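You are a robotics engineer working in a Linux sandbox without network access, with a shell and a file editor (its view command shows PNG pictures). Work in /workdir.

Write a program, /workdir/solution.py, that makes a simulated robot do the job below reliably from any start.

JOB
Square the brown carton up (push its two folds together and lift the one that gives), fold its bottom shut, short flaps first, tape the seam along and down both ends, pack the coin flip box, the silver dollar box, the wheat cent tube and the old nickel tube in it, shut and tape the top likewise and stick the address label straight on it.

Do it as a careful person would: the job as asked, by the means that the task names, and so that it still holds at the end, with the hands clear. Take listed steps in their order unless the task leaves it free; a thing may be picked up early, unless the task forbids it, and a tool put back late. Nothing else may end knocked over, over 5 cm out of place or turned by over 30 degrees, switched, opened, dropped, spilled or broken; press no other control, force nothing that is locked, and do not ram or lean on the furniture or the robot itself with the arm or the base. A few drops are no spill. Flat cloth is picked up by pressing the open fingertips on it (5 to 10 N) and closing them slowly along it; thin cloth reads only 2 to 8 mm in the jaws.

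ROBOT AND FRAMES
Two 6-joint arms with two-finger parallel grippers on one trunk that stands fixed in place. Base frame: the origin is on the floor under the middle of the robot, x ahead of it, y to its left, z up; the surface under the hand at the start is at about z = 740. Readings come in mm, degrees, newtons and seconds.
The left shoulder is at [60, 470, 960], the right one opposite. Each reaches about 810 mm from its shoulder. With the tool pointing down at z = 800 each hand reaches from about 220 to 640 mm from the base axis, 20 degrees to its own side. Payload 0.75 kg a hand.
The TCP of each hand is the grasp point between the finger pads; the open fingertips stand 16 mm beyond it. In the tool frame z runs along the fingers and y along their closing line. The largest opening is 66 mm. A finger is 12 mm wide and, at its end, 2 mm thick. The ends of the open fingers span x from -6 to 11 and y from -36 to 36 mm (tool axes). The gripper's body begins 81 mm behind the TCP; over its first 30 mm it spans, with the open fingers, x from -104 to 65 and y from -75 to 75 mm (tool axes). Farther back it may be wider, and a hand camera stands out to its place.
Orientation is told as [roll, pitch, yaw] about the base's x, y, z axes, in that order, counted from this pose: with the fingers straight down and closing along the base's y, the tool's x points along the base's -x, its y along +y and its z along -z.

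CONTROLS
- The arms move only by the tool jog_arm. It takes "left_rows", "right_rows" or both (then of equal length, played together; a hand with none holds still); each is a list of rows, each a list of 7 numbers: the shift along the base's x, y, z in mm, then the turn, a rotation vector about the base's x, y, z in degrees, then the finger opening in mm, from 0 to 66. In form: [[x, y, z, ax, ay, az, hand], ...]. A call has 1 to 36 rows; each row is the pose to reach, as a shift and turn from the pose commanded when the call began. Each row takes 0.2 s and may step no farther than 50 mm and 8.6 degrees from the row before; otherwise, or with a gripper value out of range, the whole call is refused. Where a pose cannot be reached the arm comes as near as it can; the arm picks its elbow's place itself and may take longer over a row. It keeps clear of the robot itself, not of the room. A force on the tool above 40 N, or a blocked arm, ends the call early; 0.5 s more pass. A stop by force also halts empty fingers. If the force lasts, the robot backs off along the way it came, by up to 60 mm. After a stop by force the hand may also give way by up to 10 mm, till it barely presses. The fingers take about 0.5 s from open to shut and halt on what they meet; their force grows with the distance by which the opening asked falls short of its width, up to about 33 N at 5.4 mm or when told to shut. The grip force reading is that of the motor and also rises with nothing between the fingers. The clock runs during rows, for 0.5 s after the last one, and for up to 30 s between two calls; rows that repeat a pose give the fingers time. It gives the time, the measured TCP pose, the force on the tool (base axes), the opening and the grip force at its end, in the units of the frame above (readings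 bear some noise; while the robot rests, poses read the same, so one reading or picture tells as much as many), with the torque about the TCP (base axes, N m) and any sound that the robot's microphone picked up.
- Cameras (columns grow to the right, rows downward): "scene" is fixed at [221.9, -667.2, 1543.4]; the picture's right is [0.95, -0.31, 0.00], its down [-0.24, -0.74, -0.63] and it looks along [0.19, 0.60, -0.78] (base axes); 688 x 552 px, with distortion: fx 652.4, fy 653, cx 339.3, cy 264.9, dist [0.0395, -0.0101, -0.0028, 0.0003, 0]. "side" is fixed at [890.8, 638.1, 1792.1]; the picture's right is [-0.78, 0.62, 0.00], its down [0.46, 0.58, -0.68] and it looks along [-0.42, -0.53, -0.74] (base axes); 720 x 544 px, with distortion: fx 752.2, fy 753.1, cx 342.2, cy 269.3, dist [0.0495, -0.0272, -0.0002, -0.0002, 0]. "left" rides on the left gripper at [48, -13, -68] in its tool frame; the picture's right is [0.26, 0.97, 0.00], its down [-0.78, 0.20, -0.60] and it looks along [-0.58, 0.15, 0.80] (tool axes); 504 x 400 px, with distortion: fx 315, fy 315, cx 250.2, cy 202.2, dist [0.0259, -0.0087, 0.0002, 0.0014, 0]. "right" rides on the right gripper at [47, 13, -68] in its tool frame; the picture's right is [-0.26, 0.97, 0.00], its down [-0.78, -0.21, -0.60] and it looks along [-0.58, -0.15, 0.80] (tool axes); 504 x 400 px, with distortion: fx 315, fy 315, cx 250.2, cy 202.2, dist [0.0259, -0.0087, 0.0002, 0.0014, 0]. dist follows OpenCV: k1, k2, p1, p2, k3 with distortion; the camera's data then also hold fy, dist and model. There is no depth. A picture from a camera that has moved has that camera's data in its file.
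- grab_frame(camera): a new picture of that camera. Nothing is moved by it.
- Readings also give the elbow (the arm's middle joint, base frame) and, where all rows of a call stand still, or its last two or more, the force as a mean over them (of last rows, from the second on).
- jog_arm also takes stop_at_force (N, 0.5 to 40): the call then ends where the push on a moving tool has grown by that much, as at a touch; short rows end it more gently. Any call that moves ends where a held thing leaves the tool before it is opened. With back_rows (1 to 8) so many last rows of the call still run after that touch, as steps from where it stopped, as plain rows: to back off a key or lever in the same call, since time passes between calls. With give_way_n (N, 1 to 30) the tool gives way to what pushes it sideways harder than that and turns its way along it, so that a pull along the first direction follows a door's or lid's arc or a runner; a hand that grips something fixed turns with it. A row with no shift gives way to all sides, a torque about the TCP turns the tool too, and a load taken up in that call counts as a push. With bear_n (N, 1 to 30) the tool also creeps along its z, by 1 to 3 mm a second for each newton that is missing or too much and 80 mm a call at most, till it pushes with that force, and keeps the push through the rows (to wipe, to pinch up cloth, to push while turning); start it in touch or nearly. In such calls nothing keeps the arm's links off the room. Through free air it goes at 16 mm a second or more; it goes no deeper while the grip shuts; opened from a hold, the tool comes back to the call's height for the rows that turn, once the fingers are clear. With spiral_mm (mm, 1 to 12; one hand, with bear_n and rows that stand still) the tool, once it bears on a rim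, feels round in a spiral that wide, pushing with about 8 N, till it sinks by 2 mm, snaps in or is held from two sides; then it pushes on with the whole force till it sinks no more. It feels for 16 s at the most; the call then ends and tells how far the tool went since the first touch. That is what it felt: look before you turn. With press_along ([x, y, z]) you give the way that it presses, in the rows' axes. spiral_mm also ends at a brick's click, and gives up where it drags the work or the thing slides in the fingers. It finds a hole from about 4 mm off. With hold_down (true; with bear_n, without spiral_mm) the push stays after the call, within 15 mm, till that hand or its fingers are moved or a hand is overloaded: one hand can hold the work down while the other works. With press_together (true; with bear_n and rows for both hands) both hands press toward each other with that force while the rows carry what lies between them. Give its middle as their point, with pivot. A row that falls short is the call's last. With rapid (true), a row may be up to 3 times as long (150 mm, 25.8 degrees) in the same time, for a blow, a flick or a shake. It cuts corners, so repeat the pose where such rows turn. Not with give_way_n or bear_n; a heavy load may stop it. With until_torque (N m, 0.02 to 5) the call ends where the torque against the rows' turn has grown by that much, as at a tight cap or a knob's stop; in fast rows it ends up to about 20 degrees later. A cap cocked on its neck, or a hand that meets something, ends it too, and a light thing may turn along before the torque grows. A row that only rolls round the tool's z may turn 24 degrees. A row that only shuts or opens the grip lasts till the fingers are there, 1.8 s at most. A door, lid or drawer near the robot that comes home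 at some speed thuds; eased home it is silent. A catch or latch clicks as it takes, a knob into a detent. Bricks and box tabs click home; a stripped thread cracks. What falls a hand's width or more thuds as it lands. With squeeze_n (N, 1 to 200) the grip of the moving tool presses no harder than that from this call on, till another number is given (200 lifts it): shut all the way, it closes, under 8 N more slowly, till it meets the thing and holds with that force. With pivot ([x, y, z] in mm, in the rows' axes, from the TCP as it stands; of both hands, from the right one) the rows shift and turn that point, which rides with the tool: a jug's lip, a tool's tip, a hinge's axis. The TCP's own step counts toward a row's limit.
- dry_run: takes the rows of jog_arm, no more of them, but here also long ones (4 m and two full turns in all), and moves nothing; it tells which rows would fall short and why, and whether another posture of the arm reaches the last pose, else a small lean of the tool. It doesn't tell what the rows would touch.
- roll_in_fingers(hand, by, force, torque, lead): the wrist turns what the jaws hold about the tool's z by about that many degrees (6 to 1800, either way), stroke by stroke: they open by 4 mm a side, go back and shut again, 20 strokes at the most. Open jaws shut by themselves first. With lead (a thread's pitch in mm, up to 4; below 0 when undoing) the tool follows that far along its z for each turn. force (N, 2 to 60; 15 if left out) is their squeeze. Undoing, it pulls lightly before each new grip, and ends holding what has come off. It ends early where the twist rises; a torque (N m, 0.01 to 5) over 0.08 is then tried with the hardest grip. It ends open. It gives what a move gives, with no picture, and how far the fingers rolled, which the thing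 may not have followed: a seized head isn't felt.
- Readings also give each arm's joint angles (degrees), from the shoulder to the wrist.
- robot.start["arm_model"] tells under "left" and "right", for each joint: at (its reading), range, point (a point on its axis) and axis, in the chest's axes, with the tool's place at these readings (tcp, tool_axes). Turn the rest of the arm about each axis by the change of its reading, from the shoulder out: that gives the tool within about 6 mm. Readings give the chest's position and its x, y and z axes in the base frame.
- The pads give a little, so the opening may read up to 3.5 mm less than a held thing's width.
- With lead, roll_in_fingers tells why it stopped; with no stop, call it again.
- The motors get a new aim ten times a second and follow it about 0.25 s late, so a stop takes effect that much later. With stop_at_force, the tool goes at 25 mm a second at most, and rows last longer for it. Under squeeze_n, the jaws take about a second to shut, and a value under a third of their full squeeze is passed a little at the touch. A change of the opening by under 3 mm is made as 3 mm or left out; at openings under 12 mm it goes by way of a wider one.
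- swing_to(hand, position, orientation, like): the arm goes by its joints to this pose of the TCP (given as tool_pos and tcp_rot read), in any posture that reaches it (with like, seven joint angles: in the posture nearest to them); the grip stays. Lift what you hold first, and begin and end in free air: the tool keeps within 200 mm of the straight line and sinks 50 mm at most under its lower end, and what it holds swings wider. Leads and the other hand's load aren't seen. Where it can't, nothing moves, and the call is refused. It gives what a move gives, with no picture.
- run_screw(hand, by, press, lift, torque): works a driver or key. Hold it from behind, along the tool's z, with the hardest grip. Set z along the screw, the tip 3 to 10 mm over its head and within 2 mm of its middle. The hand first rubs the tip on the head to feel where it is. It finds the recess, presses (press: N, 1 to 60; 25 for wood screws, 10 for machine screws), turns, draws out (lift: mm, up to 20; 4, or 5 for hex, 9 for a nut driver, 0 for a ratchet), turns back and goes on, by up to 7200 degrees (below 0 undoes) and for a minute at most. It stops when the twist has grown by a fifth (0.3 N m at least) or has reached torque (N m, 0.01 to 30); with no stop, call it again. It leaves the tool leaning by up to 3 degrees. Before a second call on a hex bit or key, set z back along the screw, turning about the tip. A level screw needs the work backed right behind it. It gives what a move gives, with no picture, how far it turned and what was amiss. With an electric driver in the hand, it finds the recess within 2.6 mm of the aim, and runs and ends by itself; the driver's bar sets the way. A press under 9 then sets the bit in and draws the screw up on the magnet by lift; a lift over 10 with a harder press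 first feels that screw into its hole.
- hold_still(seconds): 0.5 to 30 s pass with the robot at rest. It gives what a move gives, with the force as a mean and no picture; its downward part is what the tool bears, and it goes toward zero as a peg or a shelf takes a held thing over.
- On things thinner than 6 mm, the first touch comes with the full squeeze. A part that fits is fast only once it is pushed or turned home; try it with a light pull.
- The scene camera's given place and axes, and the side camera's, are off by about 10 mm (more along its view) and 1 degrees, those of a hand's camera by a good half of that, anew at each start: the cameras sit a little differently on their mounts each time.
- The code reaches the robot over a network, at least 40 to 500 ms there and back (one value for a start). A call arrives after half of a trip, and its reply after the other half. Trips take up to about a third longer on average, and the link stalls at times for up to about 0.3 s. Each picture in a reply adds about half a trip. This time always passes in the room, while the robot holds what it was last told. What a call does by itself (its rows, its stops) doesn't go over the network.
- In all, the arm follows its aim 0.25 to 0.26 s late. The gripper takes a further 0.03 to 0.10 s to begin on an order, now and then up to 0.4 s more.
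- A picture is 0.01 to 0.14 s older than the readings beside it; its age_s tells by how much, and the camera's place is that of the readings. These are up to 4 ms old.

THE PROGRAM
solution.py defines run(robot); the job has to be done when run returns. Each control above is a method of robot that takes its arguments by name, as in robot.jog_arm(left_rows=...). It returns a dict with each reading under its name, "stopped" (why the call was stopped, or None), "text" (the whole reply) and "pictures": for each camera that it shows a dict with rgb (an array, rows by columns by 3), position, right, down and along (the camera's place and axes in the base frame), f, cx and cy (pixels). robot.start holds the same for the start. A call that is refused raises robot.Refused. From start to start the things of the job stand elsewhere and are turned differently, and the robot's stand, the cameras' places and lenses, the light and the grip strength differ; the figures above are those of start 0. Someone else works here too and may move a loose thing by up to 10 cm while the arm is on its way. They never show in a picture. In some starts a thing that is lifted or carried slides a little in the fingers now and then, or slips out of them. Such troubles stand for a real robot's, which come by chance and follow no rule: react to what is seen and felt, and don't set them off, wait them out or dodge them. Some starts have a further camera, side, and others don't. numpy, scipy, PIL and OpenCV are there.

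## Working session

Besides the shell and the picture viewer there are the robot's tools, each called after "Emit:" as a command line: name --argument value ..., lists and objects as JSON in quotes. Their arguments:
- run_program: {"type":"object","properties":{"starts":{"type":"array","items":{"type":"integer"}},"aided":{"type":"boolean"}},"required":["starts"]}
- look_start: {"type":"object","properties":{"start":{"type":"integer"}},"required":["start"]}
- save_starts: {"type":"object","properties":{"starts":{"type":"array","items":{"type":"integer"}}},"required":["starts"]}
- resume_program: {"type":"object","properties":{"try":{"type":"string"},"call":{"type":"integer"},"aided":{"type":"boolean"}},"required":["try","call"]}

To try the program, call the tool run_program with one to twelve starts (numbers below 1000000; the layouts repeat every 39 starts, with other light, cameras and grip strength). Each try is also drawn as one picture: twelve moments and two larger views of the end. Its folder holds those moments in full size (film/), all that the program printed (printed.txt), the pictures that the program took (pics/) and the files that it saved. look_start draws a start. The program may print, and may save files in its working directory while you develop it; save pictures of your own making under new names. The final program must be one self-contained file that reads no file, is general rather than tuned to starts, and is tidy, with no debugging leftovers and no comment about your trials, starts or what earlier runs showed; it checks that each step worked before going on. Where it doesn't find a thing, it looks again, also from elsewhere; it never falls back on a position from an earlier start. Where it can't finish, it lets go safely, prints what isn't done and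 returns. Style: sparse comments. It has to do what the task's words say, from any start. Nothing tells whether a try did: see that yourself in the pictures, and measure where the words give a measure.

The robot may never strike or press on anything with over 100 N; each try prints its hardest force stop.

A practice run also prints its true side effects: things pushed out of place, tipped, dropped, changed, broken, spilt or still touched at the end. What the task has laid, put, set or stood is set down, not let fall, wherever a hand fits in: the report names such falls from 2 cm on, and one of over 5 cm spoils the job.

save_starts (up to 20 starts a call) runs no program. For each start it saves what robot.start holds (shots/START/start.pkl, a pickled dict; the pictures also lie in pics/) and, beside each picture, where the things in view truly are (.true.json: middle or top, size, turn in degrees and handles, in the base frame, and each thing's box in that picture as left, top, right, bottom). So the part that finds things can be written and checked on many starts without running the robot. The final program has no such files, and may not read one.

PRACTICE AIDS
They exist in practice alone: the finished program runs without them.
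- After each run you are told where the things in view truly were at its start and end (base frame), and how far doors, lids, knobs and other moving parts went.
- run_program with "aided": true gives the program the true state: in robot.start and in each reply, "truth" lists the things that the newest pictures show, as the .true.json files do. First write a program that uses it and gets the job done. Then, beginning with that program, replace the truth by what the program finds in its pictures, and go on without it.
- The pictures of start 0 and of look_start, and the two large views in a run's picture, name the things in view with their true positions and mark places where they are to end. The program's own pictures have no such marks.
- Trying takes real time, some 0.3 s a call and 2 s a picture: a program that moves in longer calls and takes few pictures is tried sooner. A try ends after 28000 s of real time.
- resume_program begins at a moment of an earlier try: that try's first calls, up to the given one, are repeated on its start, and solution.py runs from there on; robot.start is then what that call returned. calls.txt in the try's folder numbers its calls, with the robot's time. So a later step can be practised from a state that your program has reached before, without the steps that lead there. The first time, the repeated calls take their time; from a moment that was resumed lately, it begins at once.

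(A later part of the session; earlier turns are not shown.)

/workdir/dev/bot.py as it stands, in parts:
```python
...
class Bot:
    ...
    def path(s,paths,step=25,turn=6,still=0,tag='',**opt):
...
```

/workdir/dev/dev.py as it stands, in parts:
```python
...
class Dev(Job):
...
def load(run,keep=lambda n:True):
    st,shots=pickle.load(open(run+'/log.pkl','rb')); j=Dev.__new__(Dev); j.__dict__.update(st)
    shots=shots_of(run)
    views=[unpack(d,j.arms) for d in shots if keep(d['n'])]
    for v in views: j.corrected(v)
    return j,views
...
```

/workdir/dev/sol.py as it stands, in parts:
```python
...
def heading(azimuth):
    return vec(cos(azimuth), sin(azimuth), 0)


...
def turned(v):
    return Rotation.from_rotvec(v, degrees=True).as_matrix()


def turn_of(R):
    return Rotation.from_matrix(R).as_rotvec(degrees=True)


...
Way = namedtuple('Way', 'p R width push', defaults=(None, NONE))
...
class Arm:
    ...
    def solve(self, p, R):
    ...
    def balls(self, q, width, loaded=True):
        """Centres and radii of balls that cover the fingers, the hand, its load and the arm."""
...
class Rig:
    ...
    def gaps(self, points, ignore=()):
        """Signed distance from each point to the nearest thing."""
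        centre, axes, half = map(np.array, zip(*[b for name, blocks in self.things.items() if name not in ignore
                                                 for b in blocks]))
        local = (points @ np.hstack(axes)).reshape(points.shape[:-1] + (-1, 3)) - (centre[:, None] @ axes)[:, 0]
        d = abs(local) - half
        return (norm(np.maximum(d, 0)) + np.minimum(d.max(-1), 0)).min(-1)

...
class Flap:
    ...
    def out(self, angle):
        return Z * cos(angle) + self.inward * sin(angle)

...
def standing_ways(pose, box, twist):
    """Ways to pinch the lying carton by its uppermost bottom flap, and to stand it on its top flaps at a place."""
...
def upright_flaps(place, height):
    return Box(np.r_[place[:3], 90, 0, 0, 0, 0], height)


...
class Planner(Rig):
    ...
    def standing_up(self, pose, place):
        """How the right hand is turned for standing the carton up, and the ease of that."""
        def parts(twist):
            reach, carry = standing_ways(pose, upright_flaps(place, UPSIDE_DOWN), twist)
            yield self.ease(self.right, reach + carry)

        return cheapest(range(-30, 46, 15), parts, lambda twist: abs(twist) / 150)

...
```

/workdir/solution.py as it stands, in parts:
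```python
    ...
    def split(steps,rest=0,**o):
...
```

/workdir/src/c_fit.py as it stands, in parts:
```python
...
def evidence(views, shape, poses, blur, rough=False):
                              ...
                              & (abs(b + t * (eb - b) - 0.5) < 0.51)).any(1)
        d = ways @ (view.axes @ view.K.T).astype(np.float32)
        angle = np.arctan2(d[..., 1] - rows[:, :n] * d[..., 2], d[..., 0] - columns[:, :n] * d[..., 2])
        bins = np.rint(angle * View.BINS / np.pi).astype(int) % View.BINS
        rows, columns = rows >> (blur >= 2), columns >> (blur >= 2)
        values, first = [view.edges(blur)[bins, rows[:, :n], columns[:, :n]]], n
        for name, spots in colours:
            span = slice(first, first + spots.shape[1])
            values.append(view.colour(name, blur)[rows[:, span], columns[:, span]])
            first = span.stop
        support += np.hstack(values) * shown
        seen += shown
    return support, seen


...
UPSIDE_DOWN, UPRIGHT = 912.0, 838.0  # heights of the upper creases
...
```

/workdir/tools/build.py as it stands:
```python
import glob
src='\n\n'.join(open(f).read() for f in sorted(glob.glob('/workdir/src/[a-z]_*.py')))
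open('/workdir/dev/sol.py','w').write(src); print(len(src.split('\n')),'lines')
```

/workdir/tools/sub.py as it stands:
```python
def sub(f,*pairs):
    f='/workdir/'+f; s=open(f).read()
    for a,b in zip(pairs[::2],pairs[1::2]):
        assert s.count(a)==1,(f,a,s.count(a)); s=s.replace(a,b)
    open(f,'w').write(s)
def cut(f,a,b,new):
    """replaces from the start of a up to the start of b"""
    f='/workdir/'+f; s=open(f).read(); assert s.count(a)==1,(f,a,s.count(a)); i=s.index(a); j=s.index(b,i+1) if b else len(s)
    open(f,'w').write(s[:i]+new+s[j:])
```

```bash
cd /workdir && python3 - <<'E'
import sys; sys.path.insert(0,'tools')
from sub import *
sub('src/c_fit.py',"""[rows[:, span], columns[:, span]])
""","""[rows[:, span], columns[:, span]] + 20 * rough)
""")
E
python3 tools/build.py; cat > /tmp/t9.py <<'E'
import sys,glob,re; sys.path.insert(0,'/workdir/dev')
import os; os.chdir('/tmp')
from dev import *
def dense(W,n=6):
    return [Way(a.p+k*(b.p-a.p),turned(k*turn_of(b.R@a.R.T))@a.R,44) for a,b in zip(W,W[1:]) for k in np.arange(1,n+1)/n]
for r in sorted(glob.glob('/workdir/runs/1[01][1368]_start*')+glob.glob('/workdir/runs/098_*')):
    if not os.path.exists(r+'/st_0.pkl'): continue
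    m=re.findall(r'sleeve \[(.*?)\]',open(r+'/out.txt').read())
    if not m: continue
    j=Dev.__new__(Dev); j.__dict__.update(pickle.load(open(r+'/st_0.pkl','rb')))
    try: j.place=pickle.load(open(r+'/log.pkl','rb'))[0]['place']
    except Exception: continue
    pose=np.array(m[0].split(),float)
    if pose[3]<70: continue
    tw,e=j.standing_up(pose,j.place); reach,carry=standing_ways(pose,upright_flaps(j.place,UPSIDE_DOWN),tw); a=j.right
    def room(W):
        Q=np.array([a.solve(w.p,w.R) for w in dense(W)]); c,rad=a.balls(Q,44); return (j.gaps(c[:,:-5],[n for n in j.things if n!='room'])-rad[:-5]).min(1)
    x,y,az,sh=pose; t=heading(az+90); p,R=reach[-1][:2]
    mid=Way(p-5*t+5*Z,turned(-17*heading(az+tw))@R,44)
    o=room(reach[1:]); 
    if o.min()<25: print(r[14:],pose,tw,'%.2f'%e,o.round(),room([reach[1],mid,reach[2]]).round(),room([reach[2]]+carry[:2]).min().round())
E
python3 /tmp/t9.py
```

```text
2496 lines
098_start48 [ 434.  -154.2  -88.    81.6] 0 0.87 [20. 14. 14. 20. 30. 17.] [26. 24. 25. 26. 29. 33. 32. 32. 33. 35. 28. 17.] 27.0
098_start49 [ 392.8 -115.1  -88.3   83.7] 30 0.48 [19. 10.  1. -5. -1. 10.] [26. 23. 20. 17. 15. 14. 10.  6.  4.  4.  6. 10.] 10.0
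098_start61 [401.6 -26.6 -88.9  78.3] 30 0.79 [17.  8.  0. -0.  7. 16.] [24. 21. 18. 16. 15. 16. 13. 11. 11. 12. 15. 16.] 18.0
098_start80 [ 400.6 -167.4  -90.3   83.6] 30 0.77 [19. 10.  2. -1.  5. 15.] [26. 23. 20. 17. 16. 17. 13. 10.  9. 10. 12. 15.] 16.0
098_start81 [ 405.9 -176.3 -108.7   81.3] -15 0.86 [19. 10.  4.  5. 12. 17.] [25. 22. 20. 18. 19. 20. 17. 16. 15. 16. 19. 17.] 22.0
098_start86 [456.1 -73.4 -88.6  81.7] 0 0.87 [29. 29. 34. 41. 33. 17.] [33. 35. 38. 42. 47. 52. 52. 53. 48. 39. 28. 17.] 27.0
106_start100 [396.3 -25.7 -90.5  78.8] 30 0.54 [17.  8. -1. -6. -0. 11.] [24. 21. 18. 15. 13. 13.  8.  6.  4.  5.  7. 11.] 11.0
106_start128 [ 435.5 -103.9 -106.3   80.4] 0 0.84 [19. 14. 15. 20. 29. 17.] [25. 24. 24. 26. 29. 33. 31. 31. 32. 34. 28. 17.] 26.0
106_start132 [385.  -36.  -80.2  78.9] 30 0.39 [17.  8.  0. -2.  5. 14.] [24. 21. 18. 16. 15. 15. 12.  9.  8.  9. 11. 14.] 15.0
106_start133 [ 430.9 -191.8  -89.6   82.3] 0 0.88 [19. 13. 12. 17. 26. 18.] [25. 24. 23. 24. 27. 31. 29. 29. 29. 31. 28. 18.] 27.0
106_start136 [ 429.6 -129.9 -112.2   82.3] 0 0.88 [20. 15. 15. 20. 29. 18.] [26. 25. 25. 27. 29. 33. 32. 31. 32. 34. 28. 18.] 27.0
106_start137 [ 412.   -78.  -109.4   79.8] 0 0.83 [18.  9.  1. -0.  7. 17.] [24. 21. 18. 16. 16. 17. 13. 11. 11. 12. 15. 17.] 18.0
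106_start74 [445.7  -6.  -83.5  81.3] 0 0.86 [25. 23. 26. 34. 32. 17.] [29. 30. 33. 36. 40. 45. 45. 45. 46. 38. 28. 17.] 26.0
106_start77 [393.4  63.7 -67.2  80.7] 0 0.85 [18.  9.  3.  3. 10. 17.] [25. 22. 19. 18. 18. 19. 16. 14. 14. 15. 18. 17.] 22.0
111_start138 [ 495.2 -130.1 -108.2   80. ] 0 1.00 [59. 64. 64. 49. 35. 23.] [61. 66. 71. 76. 82. 84. 74. 63. 53. 43. 33. 23.] 31.0
111_start140 [ 439.7 -207.8 -104.6   83.4] 0 0.90 [22. 18. 20. 25. 33. 18.] [27. 27. 28. 30. 34. 38. 37. 37. 38. 38. 29. 18.] 27.0
111_start141 [ 440.1 -155.7  -86.    83.1] 0 0.90 [22. 19. 20. 27. 33. 18.] [27. 27. 28. 31. 35. 39. 38. 38. 39. 38. 29. 18.] 27.0
111_start142 [ 402.8 -135.5  -98.3   81.8] -30 0.87 [19. 10.  5.  6. 13. 17.] [25. 22. 20. 19. 20. 21. 18. 17. 16. 17. 19. 17.] 23.0
111_start143 [ 436.9 -179.8 -107.9   82.2] 0 0.88 [21. 17. 18. 24. 32. 18.] [27. 26. 27. 29. 32. 36. 35. 35. 36. 37. 28. 18.] 27.0
111_start144 [493.1 -46.8 -98.6  83.4] 0 1.00 [56. 60. 65. 49. 35. 21.] [58. 63. 68. 73. 79. 84. 73. 63. 52. 42. 31. 21.] 30.0
111_start145 [ 408.6 -157.1  -65.7   83. ] 0 0.89 [20. 14. 13. 17. 26. 18.] [26. 25. 24. 25. 27. 31. 29. 28. 29. 31. 27. 18.] 27.0
111_start146 [ 421.  -181.1  -92.7   83.9] 0 0.91 [19. 10.  5.  7. 15. 18.] [26. 23. 20. 20. 20. 23. 20. 19. 19. 21. 23. 18.] 27.0
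111_start147 [ 445.1 -144.5 -120.9   85.5] 0 0.95 [39. 40. 44. 50. 34. 19.] [42. 44. 47. 51. 55. 60. 60. 60. 51. 40. 30. 19.] 28.0
113_start148 [ 412.7 -139.2  -92.    79.8] 0 0.83 [18.  9.  0. -1.  7. 17.] [24. 21. 18. 16. 15. 16. 13. 11. 11. 12. 15. 17.] 19.0
113_start150 [429.4 -97.6 -82.3  79.4] 0 0.82 [18. 13. 13. 19. 29. 16.] [25. 23. 23. 25. 28. 32. 31. 31. 32. 34. 27. 16.] 26.0
113_start151 [401.6 -78.9 -87.1  81.3] 30 0.86 [19.  9.  3.  3. 10. 17.] [25. 22. 19. 18. 18. 19. 16. 14. 13. 14. 17. 17.] 20.0
113_start152 [464.7 -63.  -84.9  84.1] 0 0.91 [36. 38. 43. 48. 34. 18.] [39. 42. 46. 51. 56. 61. 61. 60. 50. 40. 29. 18.] 27.0
113_start153 [ 427.4 -112.8  -88.8   82.6] 0 0.89 [19. 12.  9. 14. 23. 18.] [25. 23. 22. 23. 25. 28. 26. 26. 26. 28. 28. 18.] 27.0
113_start154 [430.7 -70.2 -80.5  80.8] 0 0.85 [20. 15. 16. 21. 31. 17.] [26. 25. 25. 27. 30. 34. 33. 33. 34. 36. 28. 17.] 26.0
113_start157 [ 422.9 -223.2  -98.6   82.9] 0 0.89 [19. 10.  5.  8. 16. 18.] [25. 23. 20. 20. 21. 23. 21. 20. 20. 21. 24. 18.] 27.0
113_start161 [ 437.2 -112.4  -95.5   80.6] 0 0.85 [19. 14. 15. 20. 30. 17.] [25. 24. 24. 26. 29. 33. 32. 32. 33. 35. 28. 17.] 26.0
118_start168 [ 419.4 -194.8  -99.2   84.7] 0 0.92 [20. 10.  4.  6. 14. 18.] [26. 23. 20. 19. 20. 22. 19. 18. 18. 19. 22. 18.] 25.0
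118_start176 [ 418.1  -69.5 -114.7   82.1] 0 0.88 [19. 11.  9. 12. 20. 18.] [25. 23. 22. 22. 23. 26. 24. 23. 23. 24. 27. 18.] 27.0
118_start181 [ 397.3 -123.4 -104.6   81.8] -30 0.87 [19. 11.  6.  7. 14. 17.] [25. 22. 21. 20. 21. 22. 19. 18. 17. 18. 20. 17.] 23.0
118_start186 [ 443.7 -144.7 -121.6   85.1] 0 0.94 [38. 39. 43. 49. 34. 19.] [42. 44. 47. 50. 55. 59. 59. 59. 51. 40. 29. 19.] 28.0
118_start191 [457.6  -8.4 -83.8  80.5] 0 0.85 [31. 32. 37. 45. 33. 17.] [35. 38. 41. 45. 50. 56. 56. 56. 49. 38. 28. 17.] 26.0
118_start196 [ 422.2 -227.3 -102.1   84.8] 0 0.92 [20. 11.  7.  9. 17. 18.] [26. 23. 21. 21. 22. 24. 22. 21. 21. 22. 25. 18.] 28.0
118_start197 [ 395.5 -168.9  -91.7   81.4] 30 0.44 [19.  9.  0. -6. -2.  9.] [25. 22. 19. 16. 14. 13.  8.  5.  3.  3.  5.  9.] 9.0
118_start204 [ 427.1 -164.7  -90.9   84.2] 0 0.91 [19. 12.  9. 13. 22. 18.] [26. 23. 22. 23. 24. 28. 26. 25. 26. 27. 29. 18.] 27.0
```

```bash
cd /workdir && wc -l src/*.py && cat src/d_ways.py
```

```text
   475 src/a_base.py
   204 src/b_see.py
   282 src/c_fit.py
   332 src/d_ways.py
   242 src/e_plan.py
   344 src/f_job.py
   604 src/g_job.py
  2483 total
# ---------------------------------------------------------------- the hands' ways

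class Flap:
    """A flap of the standing carton; its angle is 0 when it stands up and 90 when it is shut."""

    def __init__(self, hinge, inward, angle):
        self.hinge, self.inward, self.angle = hinge, inward, angle

    def out(self, angle):
        return Z * cos(angle) + self.inward * sin(angle)

    def back(self, angle, radius):
        return self.hinge + radius * self.out(angle) - 1.75 * self.out(angle + 90)


class Box:
    """The standing carton: x, y, azimuth of its left end, shear, and the left, right, near and far flap's angles."""

    def __init__(self, pose, height):
        self.pose, self.height = np.array(pose, float), height
        x, y, self.azimuth, self.shear = pose[:4]
        self.rim = vec(x, y, height)
        self.along, self.across = heading(self.azimuth), heading(self.azimuth - 90)
        end, side = heading(self.azimuth + 90 - self.shear), 75 * heading(self.azimuth - self.shear)
        self.left = Flap(self.rim + 110 * self.along - 4 * Z, -end, pose[4])
        self.right = Flap(self.rim - 110 * self.along - 4 * Z, end, pose[5])
        self.near = Flap(self.rim - side, self.across, pose[6])
        self.far = Flap(self.rim + side, -self.across, pose[7])

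    def at(self, along, across=0, up=0):
        return self.rim + along * self.along + across * self.across + up * Z

    def sheared(self, shear):
        """The carton with another shear and its near wall where it is."""
        return Box(np.r_[(self.near.hinge + 75 * heading(self.azimuth - shear))[:2], self.azimuth, shear, self.pose[4:]], self.height)

    @property
    def block(self):
        top = self.height + 3 + 75 * max(0, cos(self.pose[4:]).max())
        return block(level(self.rim, TABLE), self.azimuth, (226, 156, top - TABLE))


def looking(arm, target, distance, azimuth, dip):
    """Where the hand's camera sees a point beyond its fingertips."""
    R = leaning(azimuth, 68 - dip)
    return Way(target - R @ (distance * vec(-.38, .1 * arm.side, .92) + vec(47.5, -13 * arm.side, -68)), R)


def dragging_ways(point, shift, facing, force):
    return [touch(point + by, leaning(facing, 10), OPEN, push) for by, push in (
        (90 * Z, NONE), (8 * Z, NONE), (NONE, -force * Z), (shift + 4 * unit(shift), force * (0.4 * unit(shift) - Z)),
        (shift, NONE), (shift + 90 * Z, NONE))]


def fold_leans(azimuth):
    """Leans of the left hand on the table that bring a corner of its fingertips level with the middle of the fold.

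    Their flat ends stand across the fold, since they would jam in it lengthwise."""
    def misfit(lean):
        corners = lattice((-6, 6), (-2, 2), [0]) @ leaning(*lean).T
        return abs(corners[np.argmax(corners @ heading(azimuth)), 2] - corners[:, 2].min() - 3.6)

    leans = [min(((azimuth + turn, tilt, turn + back + askew) for askew in range(-48, 49, 3)), key=misfit)
             for back, most in ((0, 30), (-180, 45)) for turn in range(0, most + 1, 15) for tilt in (18, 24, 30, 36)]
    return [lean for lean in leans if misfit(lean) < 0.4]


def opening_ways(left_fold, crease, azimuth, lean):
    """Left and right ways that raise the right fold about the crease under it, and bend the carton past square."""
    a = heading(azimuth)

    def ray(angle):
        return a * cos(angle) + Z * sin(angle)

    def right(angle, push):
        return touch(crease + 150 * ray(angle), leaning(azimuth + 180, 20 - angle / 3.5), 0, push)

    def left(point, tilt, push):
        R = leaning(lean[0], max(tilt, lean[1]), lean[2])
        return touch(point, R, 0, push, leading_tip(R))

    ways = [(left(left_fold, 0, 0.75 * force * a - 8 * Z), right(angle, -force * a))
            for angle, force in ((2, 10), (10, 22), (18, 22), (30, 12), (45, 4), (55, 3))]
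    for lift, angle, tilt in ((0, 55, 18), (6, 58, 22), (13, 62, 27), (18, 72, 35), (20, 80, 42), (20, 88, 48),
                              (35, 88, 51), (54, 88, 53), (35, 88, 50), (20, 86, 48), (10, 82, 42), (2, 78, 38)):
        fold = left_fold + 220 * (a - ray(-lift))
        together = 2.5 * unit(crease + 150 * ray(angle) - fold)
        ways.append((left(fold, tilt, together + 0.4 * Z), right(angle, -together)))
    for by_left, by_right in ((3 * Z - 15 * a, 15 * Z + 10 * a), (90 * Z - 40 * a, 50 * Z + 30 * a)):
        ways.append((shifted(ways[17][0], by_left, push=NONE), shifted(ways[17][1], by_right, push=NONE)))
    return [list(run) for run in zip(*ways)]


def standing_ways(pose, box, twist):
    """Ways to pinch the lying carton by its uppermost bottom flap, and to stand it on its top flaps at a place."""
    x, y, azimuth, shear = pose
    t = heading(azimuth + 90)
    R = pointing(heading(azimuth + 90 + twist), -Z)
    p = vec(x, y, TABLE + 2) + 150 * (heading(azimuth) * cos(shear) + Z * sin(shear)) - 100 * t
    before = Way(p - 25 * R[:, 2] - 22 * t + 7 * Z, turned(-25 * heading(azimuth + twist)) @ R, 44)
    reach = [shifted(before, 70 * Z), before, Way(p, R, 44)]
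    end = box.near.hinge + 52 * Z
    spin = (box.azimuth - azimuth) % 360 - 360
    middle = end + 30 * t + 85 * Z

    def carried(point, pitch, turn):
        return Way(point, about(2, turn) @ turned(-pitch * heading(azimuth)) @ R, 0, 0.9 * Z)

    carry = [carried(p + 55 * Z + k * (middle - p - 55 * Z) + 48 * sin(180 * k) * Z, 90 * k, 0) for k in np.linspace(0, 1, 7)]
    carry += [carried(0.5 * (middle + end) + 42 * Z, 90, spin / 2), carried(end + 75 * Z, 90, spin)]
    return reach, carry + [carried(end + 25 * Z, 90, spin), carried(end, 90, spin)._replace(push=NONE)]


def lifting_ways(box, place, lean, side):
    """Ways to pinch the standing carton by its near flap, and to set it down again at a place."""
    here, there = (Way(b.near.hinge + 52 * Z, turned(lean * b.across) @ pointing(-Z, side * b.across), 44) for b in (box, place))
    return [shifted(here, 65 * Z), here], [shifted(way, 30 * Z, width=0, push=0.9 * Z) for way in (here, there)] + [there._replace(width=0)]


def short_fold_ways(box, flap):
    """Ways to pinch a short flap, and to bend it in, first pinched and then under one fingertip.

    The pushes point down, so that the light carton is pressed on the table and not shoved along it."""
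    side, aside = np.sign(flap.inward @ box.along), 15 * box.across

    def axes(angle):
        return pointing(-flap.out(angle), side * flap.out(angle + 90))

    def push(angle):
        return 9.5 * (0.15 * cos(angle) * flap.inward - Z) / (sin(angle) + 0.15 * cos(angle) ** 2)

    def pinched(angle, radius, width, force=NONE):
        return Way(flap.hinge + aside + radius * flap.out(angle), axes(angle), width, force)

    def pressed(angle, tilt, width, lean=0):
        R = turned(-lean * box.along) @ axes(tilt)
        return touch(flap.back(angle, 44) + aside, R, width, push(angle), tip=vec(0, -side * width / 2, 16))

    start = min(flap.angle, 41)
    bend = [pinched(a, 60, 0, -3 * Z + (push(45) + 3 * Z) * np.clip((a - 25) / 20, 0, 1))
            for a in np.linspace(start, 45, int((45 - start) / 4) + 2)[1:]]
    bend += [pressed(*row) for row in ((47, 43, 13), (49, 41, 16), (51, 39, 20), (54, 34, 25), (57, 29, 30),
                                       (60, 24, 35), (63, 19, 40), (68, 15, 44), (73, 11, 44, 2), (78, 7, 44, 4),
                                       (83, 3, 44, 6), (88, 0, 44, 8))]
    bend += [pressed(a, 0, 44, 10) for a in (93, 99, 104, 110, 115, 115)]
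    away = pressed(90, 0, 44, 10)._replace(push=NONE)
    return [pinched(start, 110, 48), pinched(start, 60, 48)], bend + [away, shifted(away, 85 * Z)]


def crease_ways(box, flap):
    """Ways to straddle a short wall, to squeeze its flap against it so that the crease sets, and to let go."""
    R = turned(-10 * box.along) @ pointing(-Z, flap.inward * np.sign(flap.inward @ box.along))

    def at(inward, up, width, force=0):
        return Way(flap.hinge + 15 * box.across + inward * flap.inward + up * Z - 16 * R[:, 2], R, width, -force * Z)

    return ([at(10, 100, 60), at(10, 25, 60), at(10, -5, 60, 3), at(10, -28, 60, 6)],
            [at(8, -28, width, 6) for width in (50, 40, 32, 26, 20)], [at(8, -28, 50, 4), at(8, 0, 50), at(8, 94, 50)])


def corner(box, flap, angle, width=0, push=NONE, back=0):
    """The left hand at the left corner of a long flap."""
    tilt = 50 if box.height > UPRIGHT else 40
    z = -box.along * sin(tilt) - flap.out(angle) * cos(tilt)
    return Way(flap.hinge + 77 * box.along + 61 * flap.out(angle) - back * z,
               pointing(z, np.cross(box.along, flap.out(angle))), width, push)


def near_flap_ways(box):
    """The left hand bends the near flap half way, and the right one takes over and presses it shut."""
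    flap, R = box.near, leaning(box.azimuth - 90, 20)

    def pressed(angle, share=1):
        return touch(flap.back(angle, 50) - 45 * box.along, R, 0, -share * 8 / sin(angle) * Z)

    start = min(flap.angle, 45)
    return ([corner(box, flap, start, 36, back=back) for back in (80, 0)],
            [corner(box, flap, a, 0, -5 * Z) for a in np.linspace(start, 50, int((50 - start) / 5) + 2)[1:]],
            [shifted(pressed(50, 0), 90 * Z), pressed(40, 0), pressed(50, 0.5), pressed(52)],
            [corner(box, flap, 50, 25, back=back) for back in (0, 0, 0, 70)], [pressed(a) for a in range(55, 91, 5)])


def far_flap_ways(box):
    """The left hand bends the far flap shut and ends with a fingertip on each side of the seam."""
    flap = box.far

    def pressed(angle, tilt, width):
        level_hand = corner(box, flap, 0)
        tip = level_hand.p + level_hand.R @ vec(7, 0, 16) - flap.hinge
        R = corner(box, flap, tilt).R
        side = np.sign(R[:, 1] @ flap.out(tilt + 90))
        return touch(flap.back(angle, tip[2]) + (tip @ box.along) * box.along, R, width,
                     -400 / tip[2] / sin(angle) * Z, tip=vec(7, -side * width / 2, 16))

    start = min(flap.angle, 50)
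    bend = [corner(box, flap, a, 0, -3 * Z + (pressed(55, 55, 0).push + 3 * Z) * np.clip((a - 35) / 20, 0, 1))
            for a in np.linspace(start, 55, int((55 - start) / 5) + 2)[1:]]
    bend += [pressed(55 + i, 55 - 5 * i, max(13, 6 + 6 * i)) for i in range(1, 8)]
    bend += [pressed(65 + 5 * i, max(0, 15 - 4 * i), 50) for i in range(6)]
    return [corner(box, flap, start, 36, back=back) for back in (80, 0)], bend + [bend[-1]._replace(push=-18 * Z)]


def side_hold_ways(box, hold, along, turn):
    """The left hand goes from the seam to the far flap; the less it is turned, the more room it leaves the gun."""
    R = leaning(box.azimuth + turn, 55)
    on = touch(box.at(along, 60, 2), R, 13, tip=vec(7, 0, 16))
    return [hold._replace(push=NONE), Way(hold.p + 25 * Z + 15 * box.along, R=hold.R, width=30),
            shifted(on, 35 * Z + 20 * box.along), shifted(on, 10 * Z), on._replace(push=-18 * Z)]


GUN_WEIGHT = 3.8 * Z
GUN_DIP = 46  # held level, the gun would sag by an amount that depends on the grip
DIPPED = gun_grip(vec(0, GUN_DIP))
# By the face that is up: where on its handle the gun is held, how it dips, the grip, a posture to pass through, and
# the hand's turn for laying it down. Overturned, it hangs loosely from the handle's end and swings through.
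Carry = namedtuple('Carry', 'along dip squeeze posture turn')
CARRIES = {1: Carry(0, GUN_DIP, 200, vec(-15, -4, 105, 0, 79, 0), 0), -1: Carry(-68, 87, 11, vec(-5, 0, 92, 0, 118, 0), 180)}


def gun_lifting_ways(pose, carry, twist, back):
    """The grasp, and ways on which the gun is drawn back and then, with its nose on the table, swivels in the rising fingers."""
    along, a = GUN_GRIP.p[0] + carry.along, heading(pose[2])
    grasp = Way(level(pose, 769) + along * a, about(2, pose[2] + twist) @ GUN_GRIP.R, 50)
    nose = vec(245 - along, 0, -27)
    arc = nose - about(1, np.linspace(0, carry.dip - 3, carry.dip // 9)) @ nose - back * X
    return grasp, [shifted(grasp, x * a + z * Z, width=0, push=0.7 * GUN_WEIGHT) for x, _, z in [NONE, *arc, arc[-1] + 60 * Z]]


def gun_balls(grip):
    points = np.vstack([circle(vec(128, 24, 0), 28, 6)[:, 0], [(185, 0, 0), (222, -22, 0), (-35, 0, 0)]])
    return np.c_[(points - grip.p) @ grip.R, [32] * 6 + [28, 28, 20]]


def tape_ways(box, grip, lean=0):
    """Runs of the gun: to the right end, on it, up on the seam, along it, on to the left end, down it, the cut, away."""
    def roller(along, up, angle, ahead=0, below=0):
        u = box.along * cos(angle) + Z * sin(angle)
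        G = np.stack([u, np.cross(u, box.across), -box.across], 1) @ about(1, lean)
        lever, force = G @ (ROLLER - grip.p), ahead * box.along - below * Z
        torque = np.cross(lever, force) + np.cross(G @ (vec(100, 18, 0) - grip.p), GUN_WEIGHT)
        return Way(box.at(along, 0, up + 2) - lever, G @ grip.R, 0, np.r_[force + GUN_WEIGHT, torque])

    return [[roller(*row) for row in run] for run in (
        ((-170, 55, -55), (-155, -35, -45)),
        ((-126, -35, -45), (-123, -35, -45, 7)),
        ((-123, -35, -45, 7), (-123, -35, -45, 7), (-123, -15, -45, 7), (-123, 5, -45, 7, -1), (-123, 15, -45, 3, -2),
         (-119, 24, -52), (-105, 24, -66), (-105, 12, -66), (-105, 11, -66, 0, 6)),
        ((-105, 11, -66, 0, 6), (-60, 11, -68, 1, 6), (20, 11, -70, 1, 6)),
        ((60, 11, -85, 1, 6), (100, 11, -105, 1, 6), (108, 12, -110, 1, 5), (118, 16, -115, 0, 2), (132, 12, -130),
         (132, 0, -153), (122, -1, -153), (115, 2, -153, -6)),
        ((115, 2, -153, -6), (115, 2, -153, -6), (115, -28, -153, -6)),
        ((115, -38, -150, -6), (115, -38, -146, -6), (117, -38, -127, -4.5), (140, -38, -125)),
        ((170, -38, -130), (190, 10, -120), (160, 90, -100), (-60, 90, -70)))]


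def clasping_ways(box, path):
    """Left and right ways with the fingertips at the end walls: across, above the table, force and gap for each."""
    def tip(end, R, across, up, force=13, gap=0):
        return touch(box.at(end * (112 + gap), across, TABLE + up - box.height), R, 0,
                     -end * force * box.along + 0.45 * Z * (force > 0))

    x, z = path[0][:2]
    a, b = path[-1][:2]
    path = [(x, z + 125, 0, 40), (x, z, 0, 30), (x, z, 0, 0), path[0], *path, (a, b, 0, 0), (a, b, 0, 30), (a, b + 125, 0, 50)]
    return [[tip(end, leaning(box.azimuth + turn, 60), *row) for row in path] for end, turn in ((1, 150), (-1, -35))]


def sliding_ways(box):
    return clasping_ways(box, [(0, box.height - TABLE - 20, 9)] * 3)


def flip_ways(box, quarters=0):
    """Clasped off its middle, the carton swings over as it is lifted, and is rolled on about the edge that it lands on."""
    _, x, z = about(0, -90 * quarters) @ vec(0, -35, 9) + (86, 76)[quarters % 2] * Z
    landing = [(137 * sin(a) - 85, 137 * cos(a) - 3, min(13, 17 - a / 7)) for a in range(-5, 56, 5)]
    return clasping_ways(box, [(x, z), (-10, 140), (-10, 190), (-90, 190), *landing, (34, 74, 8)])


# A grasp's style is its tilt and its shift along the good.
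PACKING_STYLE = 25, 0
FETCHING_STYLES = [(tilt, shift) for shift in (0, -20, 20) for tilt in (0, 12, 24, 36)]


def good_grasp(pose, azimuth, tilt, shift):
    """A grasp on a good (x, y, azimuth, height, size), the fingers leaning along it with their tips past its middle."""
    R, size = leaning(azimuth, tilt), pose[4:]
    tips = vec(pose[0], pose[1], pose[3] + max(size[2] - 22 + tilt / 4, 7)) + (shift + size[0] * tilt / 160) * heading(azimuth)
    return touch(tips, R, min(OPEN, size[1] + 18), tip=vec(0, 0, 16))


def hovering(grasp):
    """A pose above a grasp from which the hand's camera sees the good."""
    return shifted(grasp, 100 * (Z - level(grasp.R[:, 2])))


# Each good, its place along the carton and what it lies on: the short flaps need low things beneath them.
PACKING = (('old nickel tube', -48, None), ('wheat cent tube', 48, None), ('coin flip box', 0, None),
           ('silver dollar box', 0, 'coin flip box'))


def packing_way(box, size, along, base):
    """The right hand with a good at its place in the carton, leaning so that it fits between the flaps."""
    R = turned(along / 4 * box.across) @ leaning(box.azimuth - 90, PACKING_STYLE[0])
    tips = box.at(along, 40, TABLE + 6 + base + max(size[2] - 16, 7) + abs(along) / 7 - box.height)
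    return touch(tips, R, 0, Z, tip=vec(0, 0, 16))


LABEL_ACROSS = -24


def label_way(point, azimuth, dip, twist, width):
    """The left hand with its jaws above and below the edge of the label, twisted about their closing line."""
    R = pointing(heading(azimuth) * cos(dip) - Z * sin(dip), Z) @ about(1, twist)
    return touch(point, R, width, tip=vec(1, 0, 0))


def peeling_ways(feeder, twist):
    """Runs of the left hand: to the feeder, round the label's free end, shut on it, and up with it."""
    return [[label_way(level(feeder, TABLE + 75 + up) + (inward - 57) * heading(feeder[2]), feeder[2], 30, twist, width)
             for inward, up, width in run] for run in (((-55, 70, 36),), ((-44, 8, 36), (3, 6, 36)), ((3, 10, 20), (3, 14, 0)),
                                                       ((3, 33, 0), (3, 78, 0), (-34, 138, 0)))]


def labelling_ways(box, dip, twist):
    """The label hangs from the left hand, meets the carton with its free end, and is laid down from there."""
    return [label_way(box.at(along - 57, LABEL_ACROSS, up + 2), box.azimuth + 180, dip, twist, width) for along, up, width in (
        (75, 125, 0), (75, 86, 0), (90, 66, 0), (100, 45, 0), (105, 25, 0), (105, 25, 14), (130, 30, 14), (170, 80, 14))]


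def dab_ways(box, along, across, force=8):
    on = touch(box.at(along, across, 2), leaning(box.azimuth - 90, 20), 0)
    return [shifted(on, 15 * Z), on, on._replace(push=-force * Z)]
```

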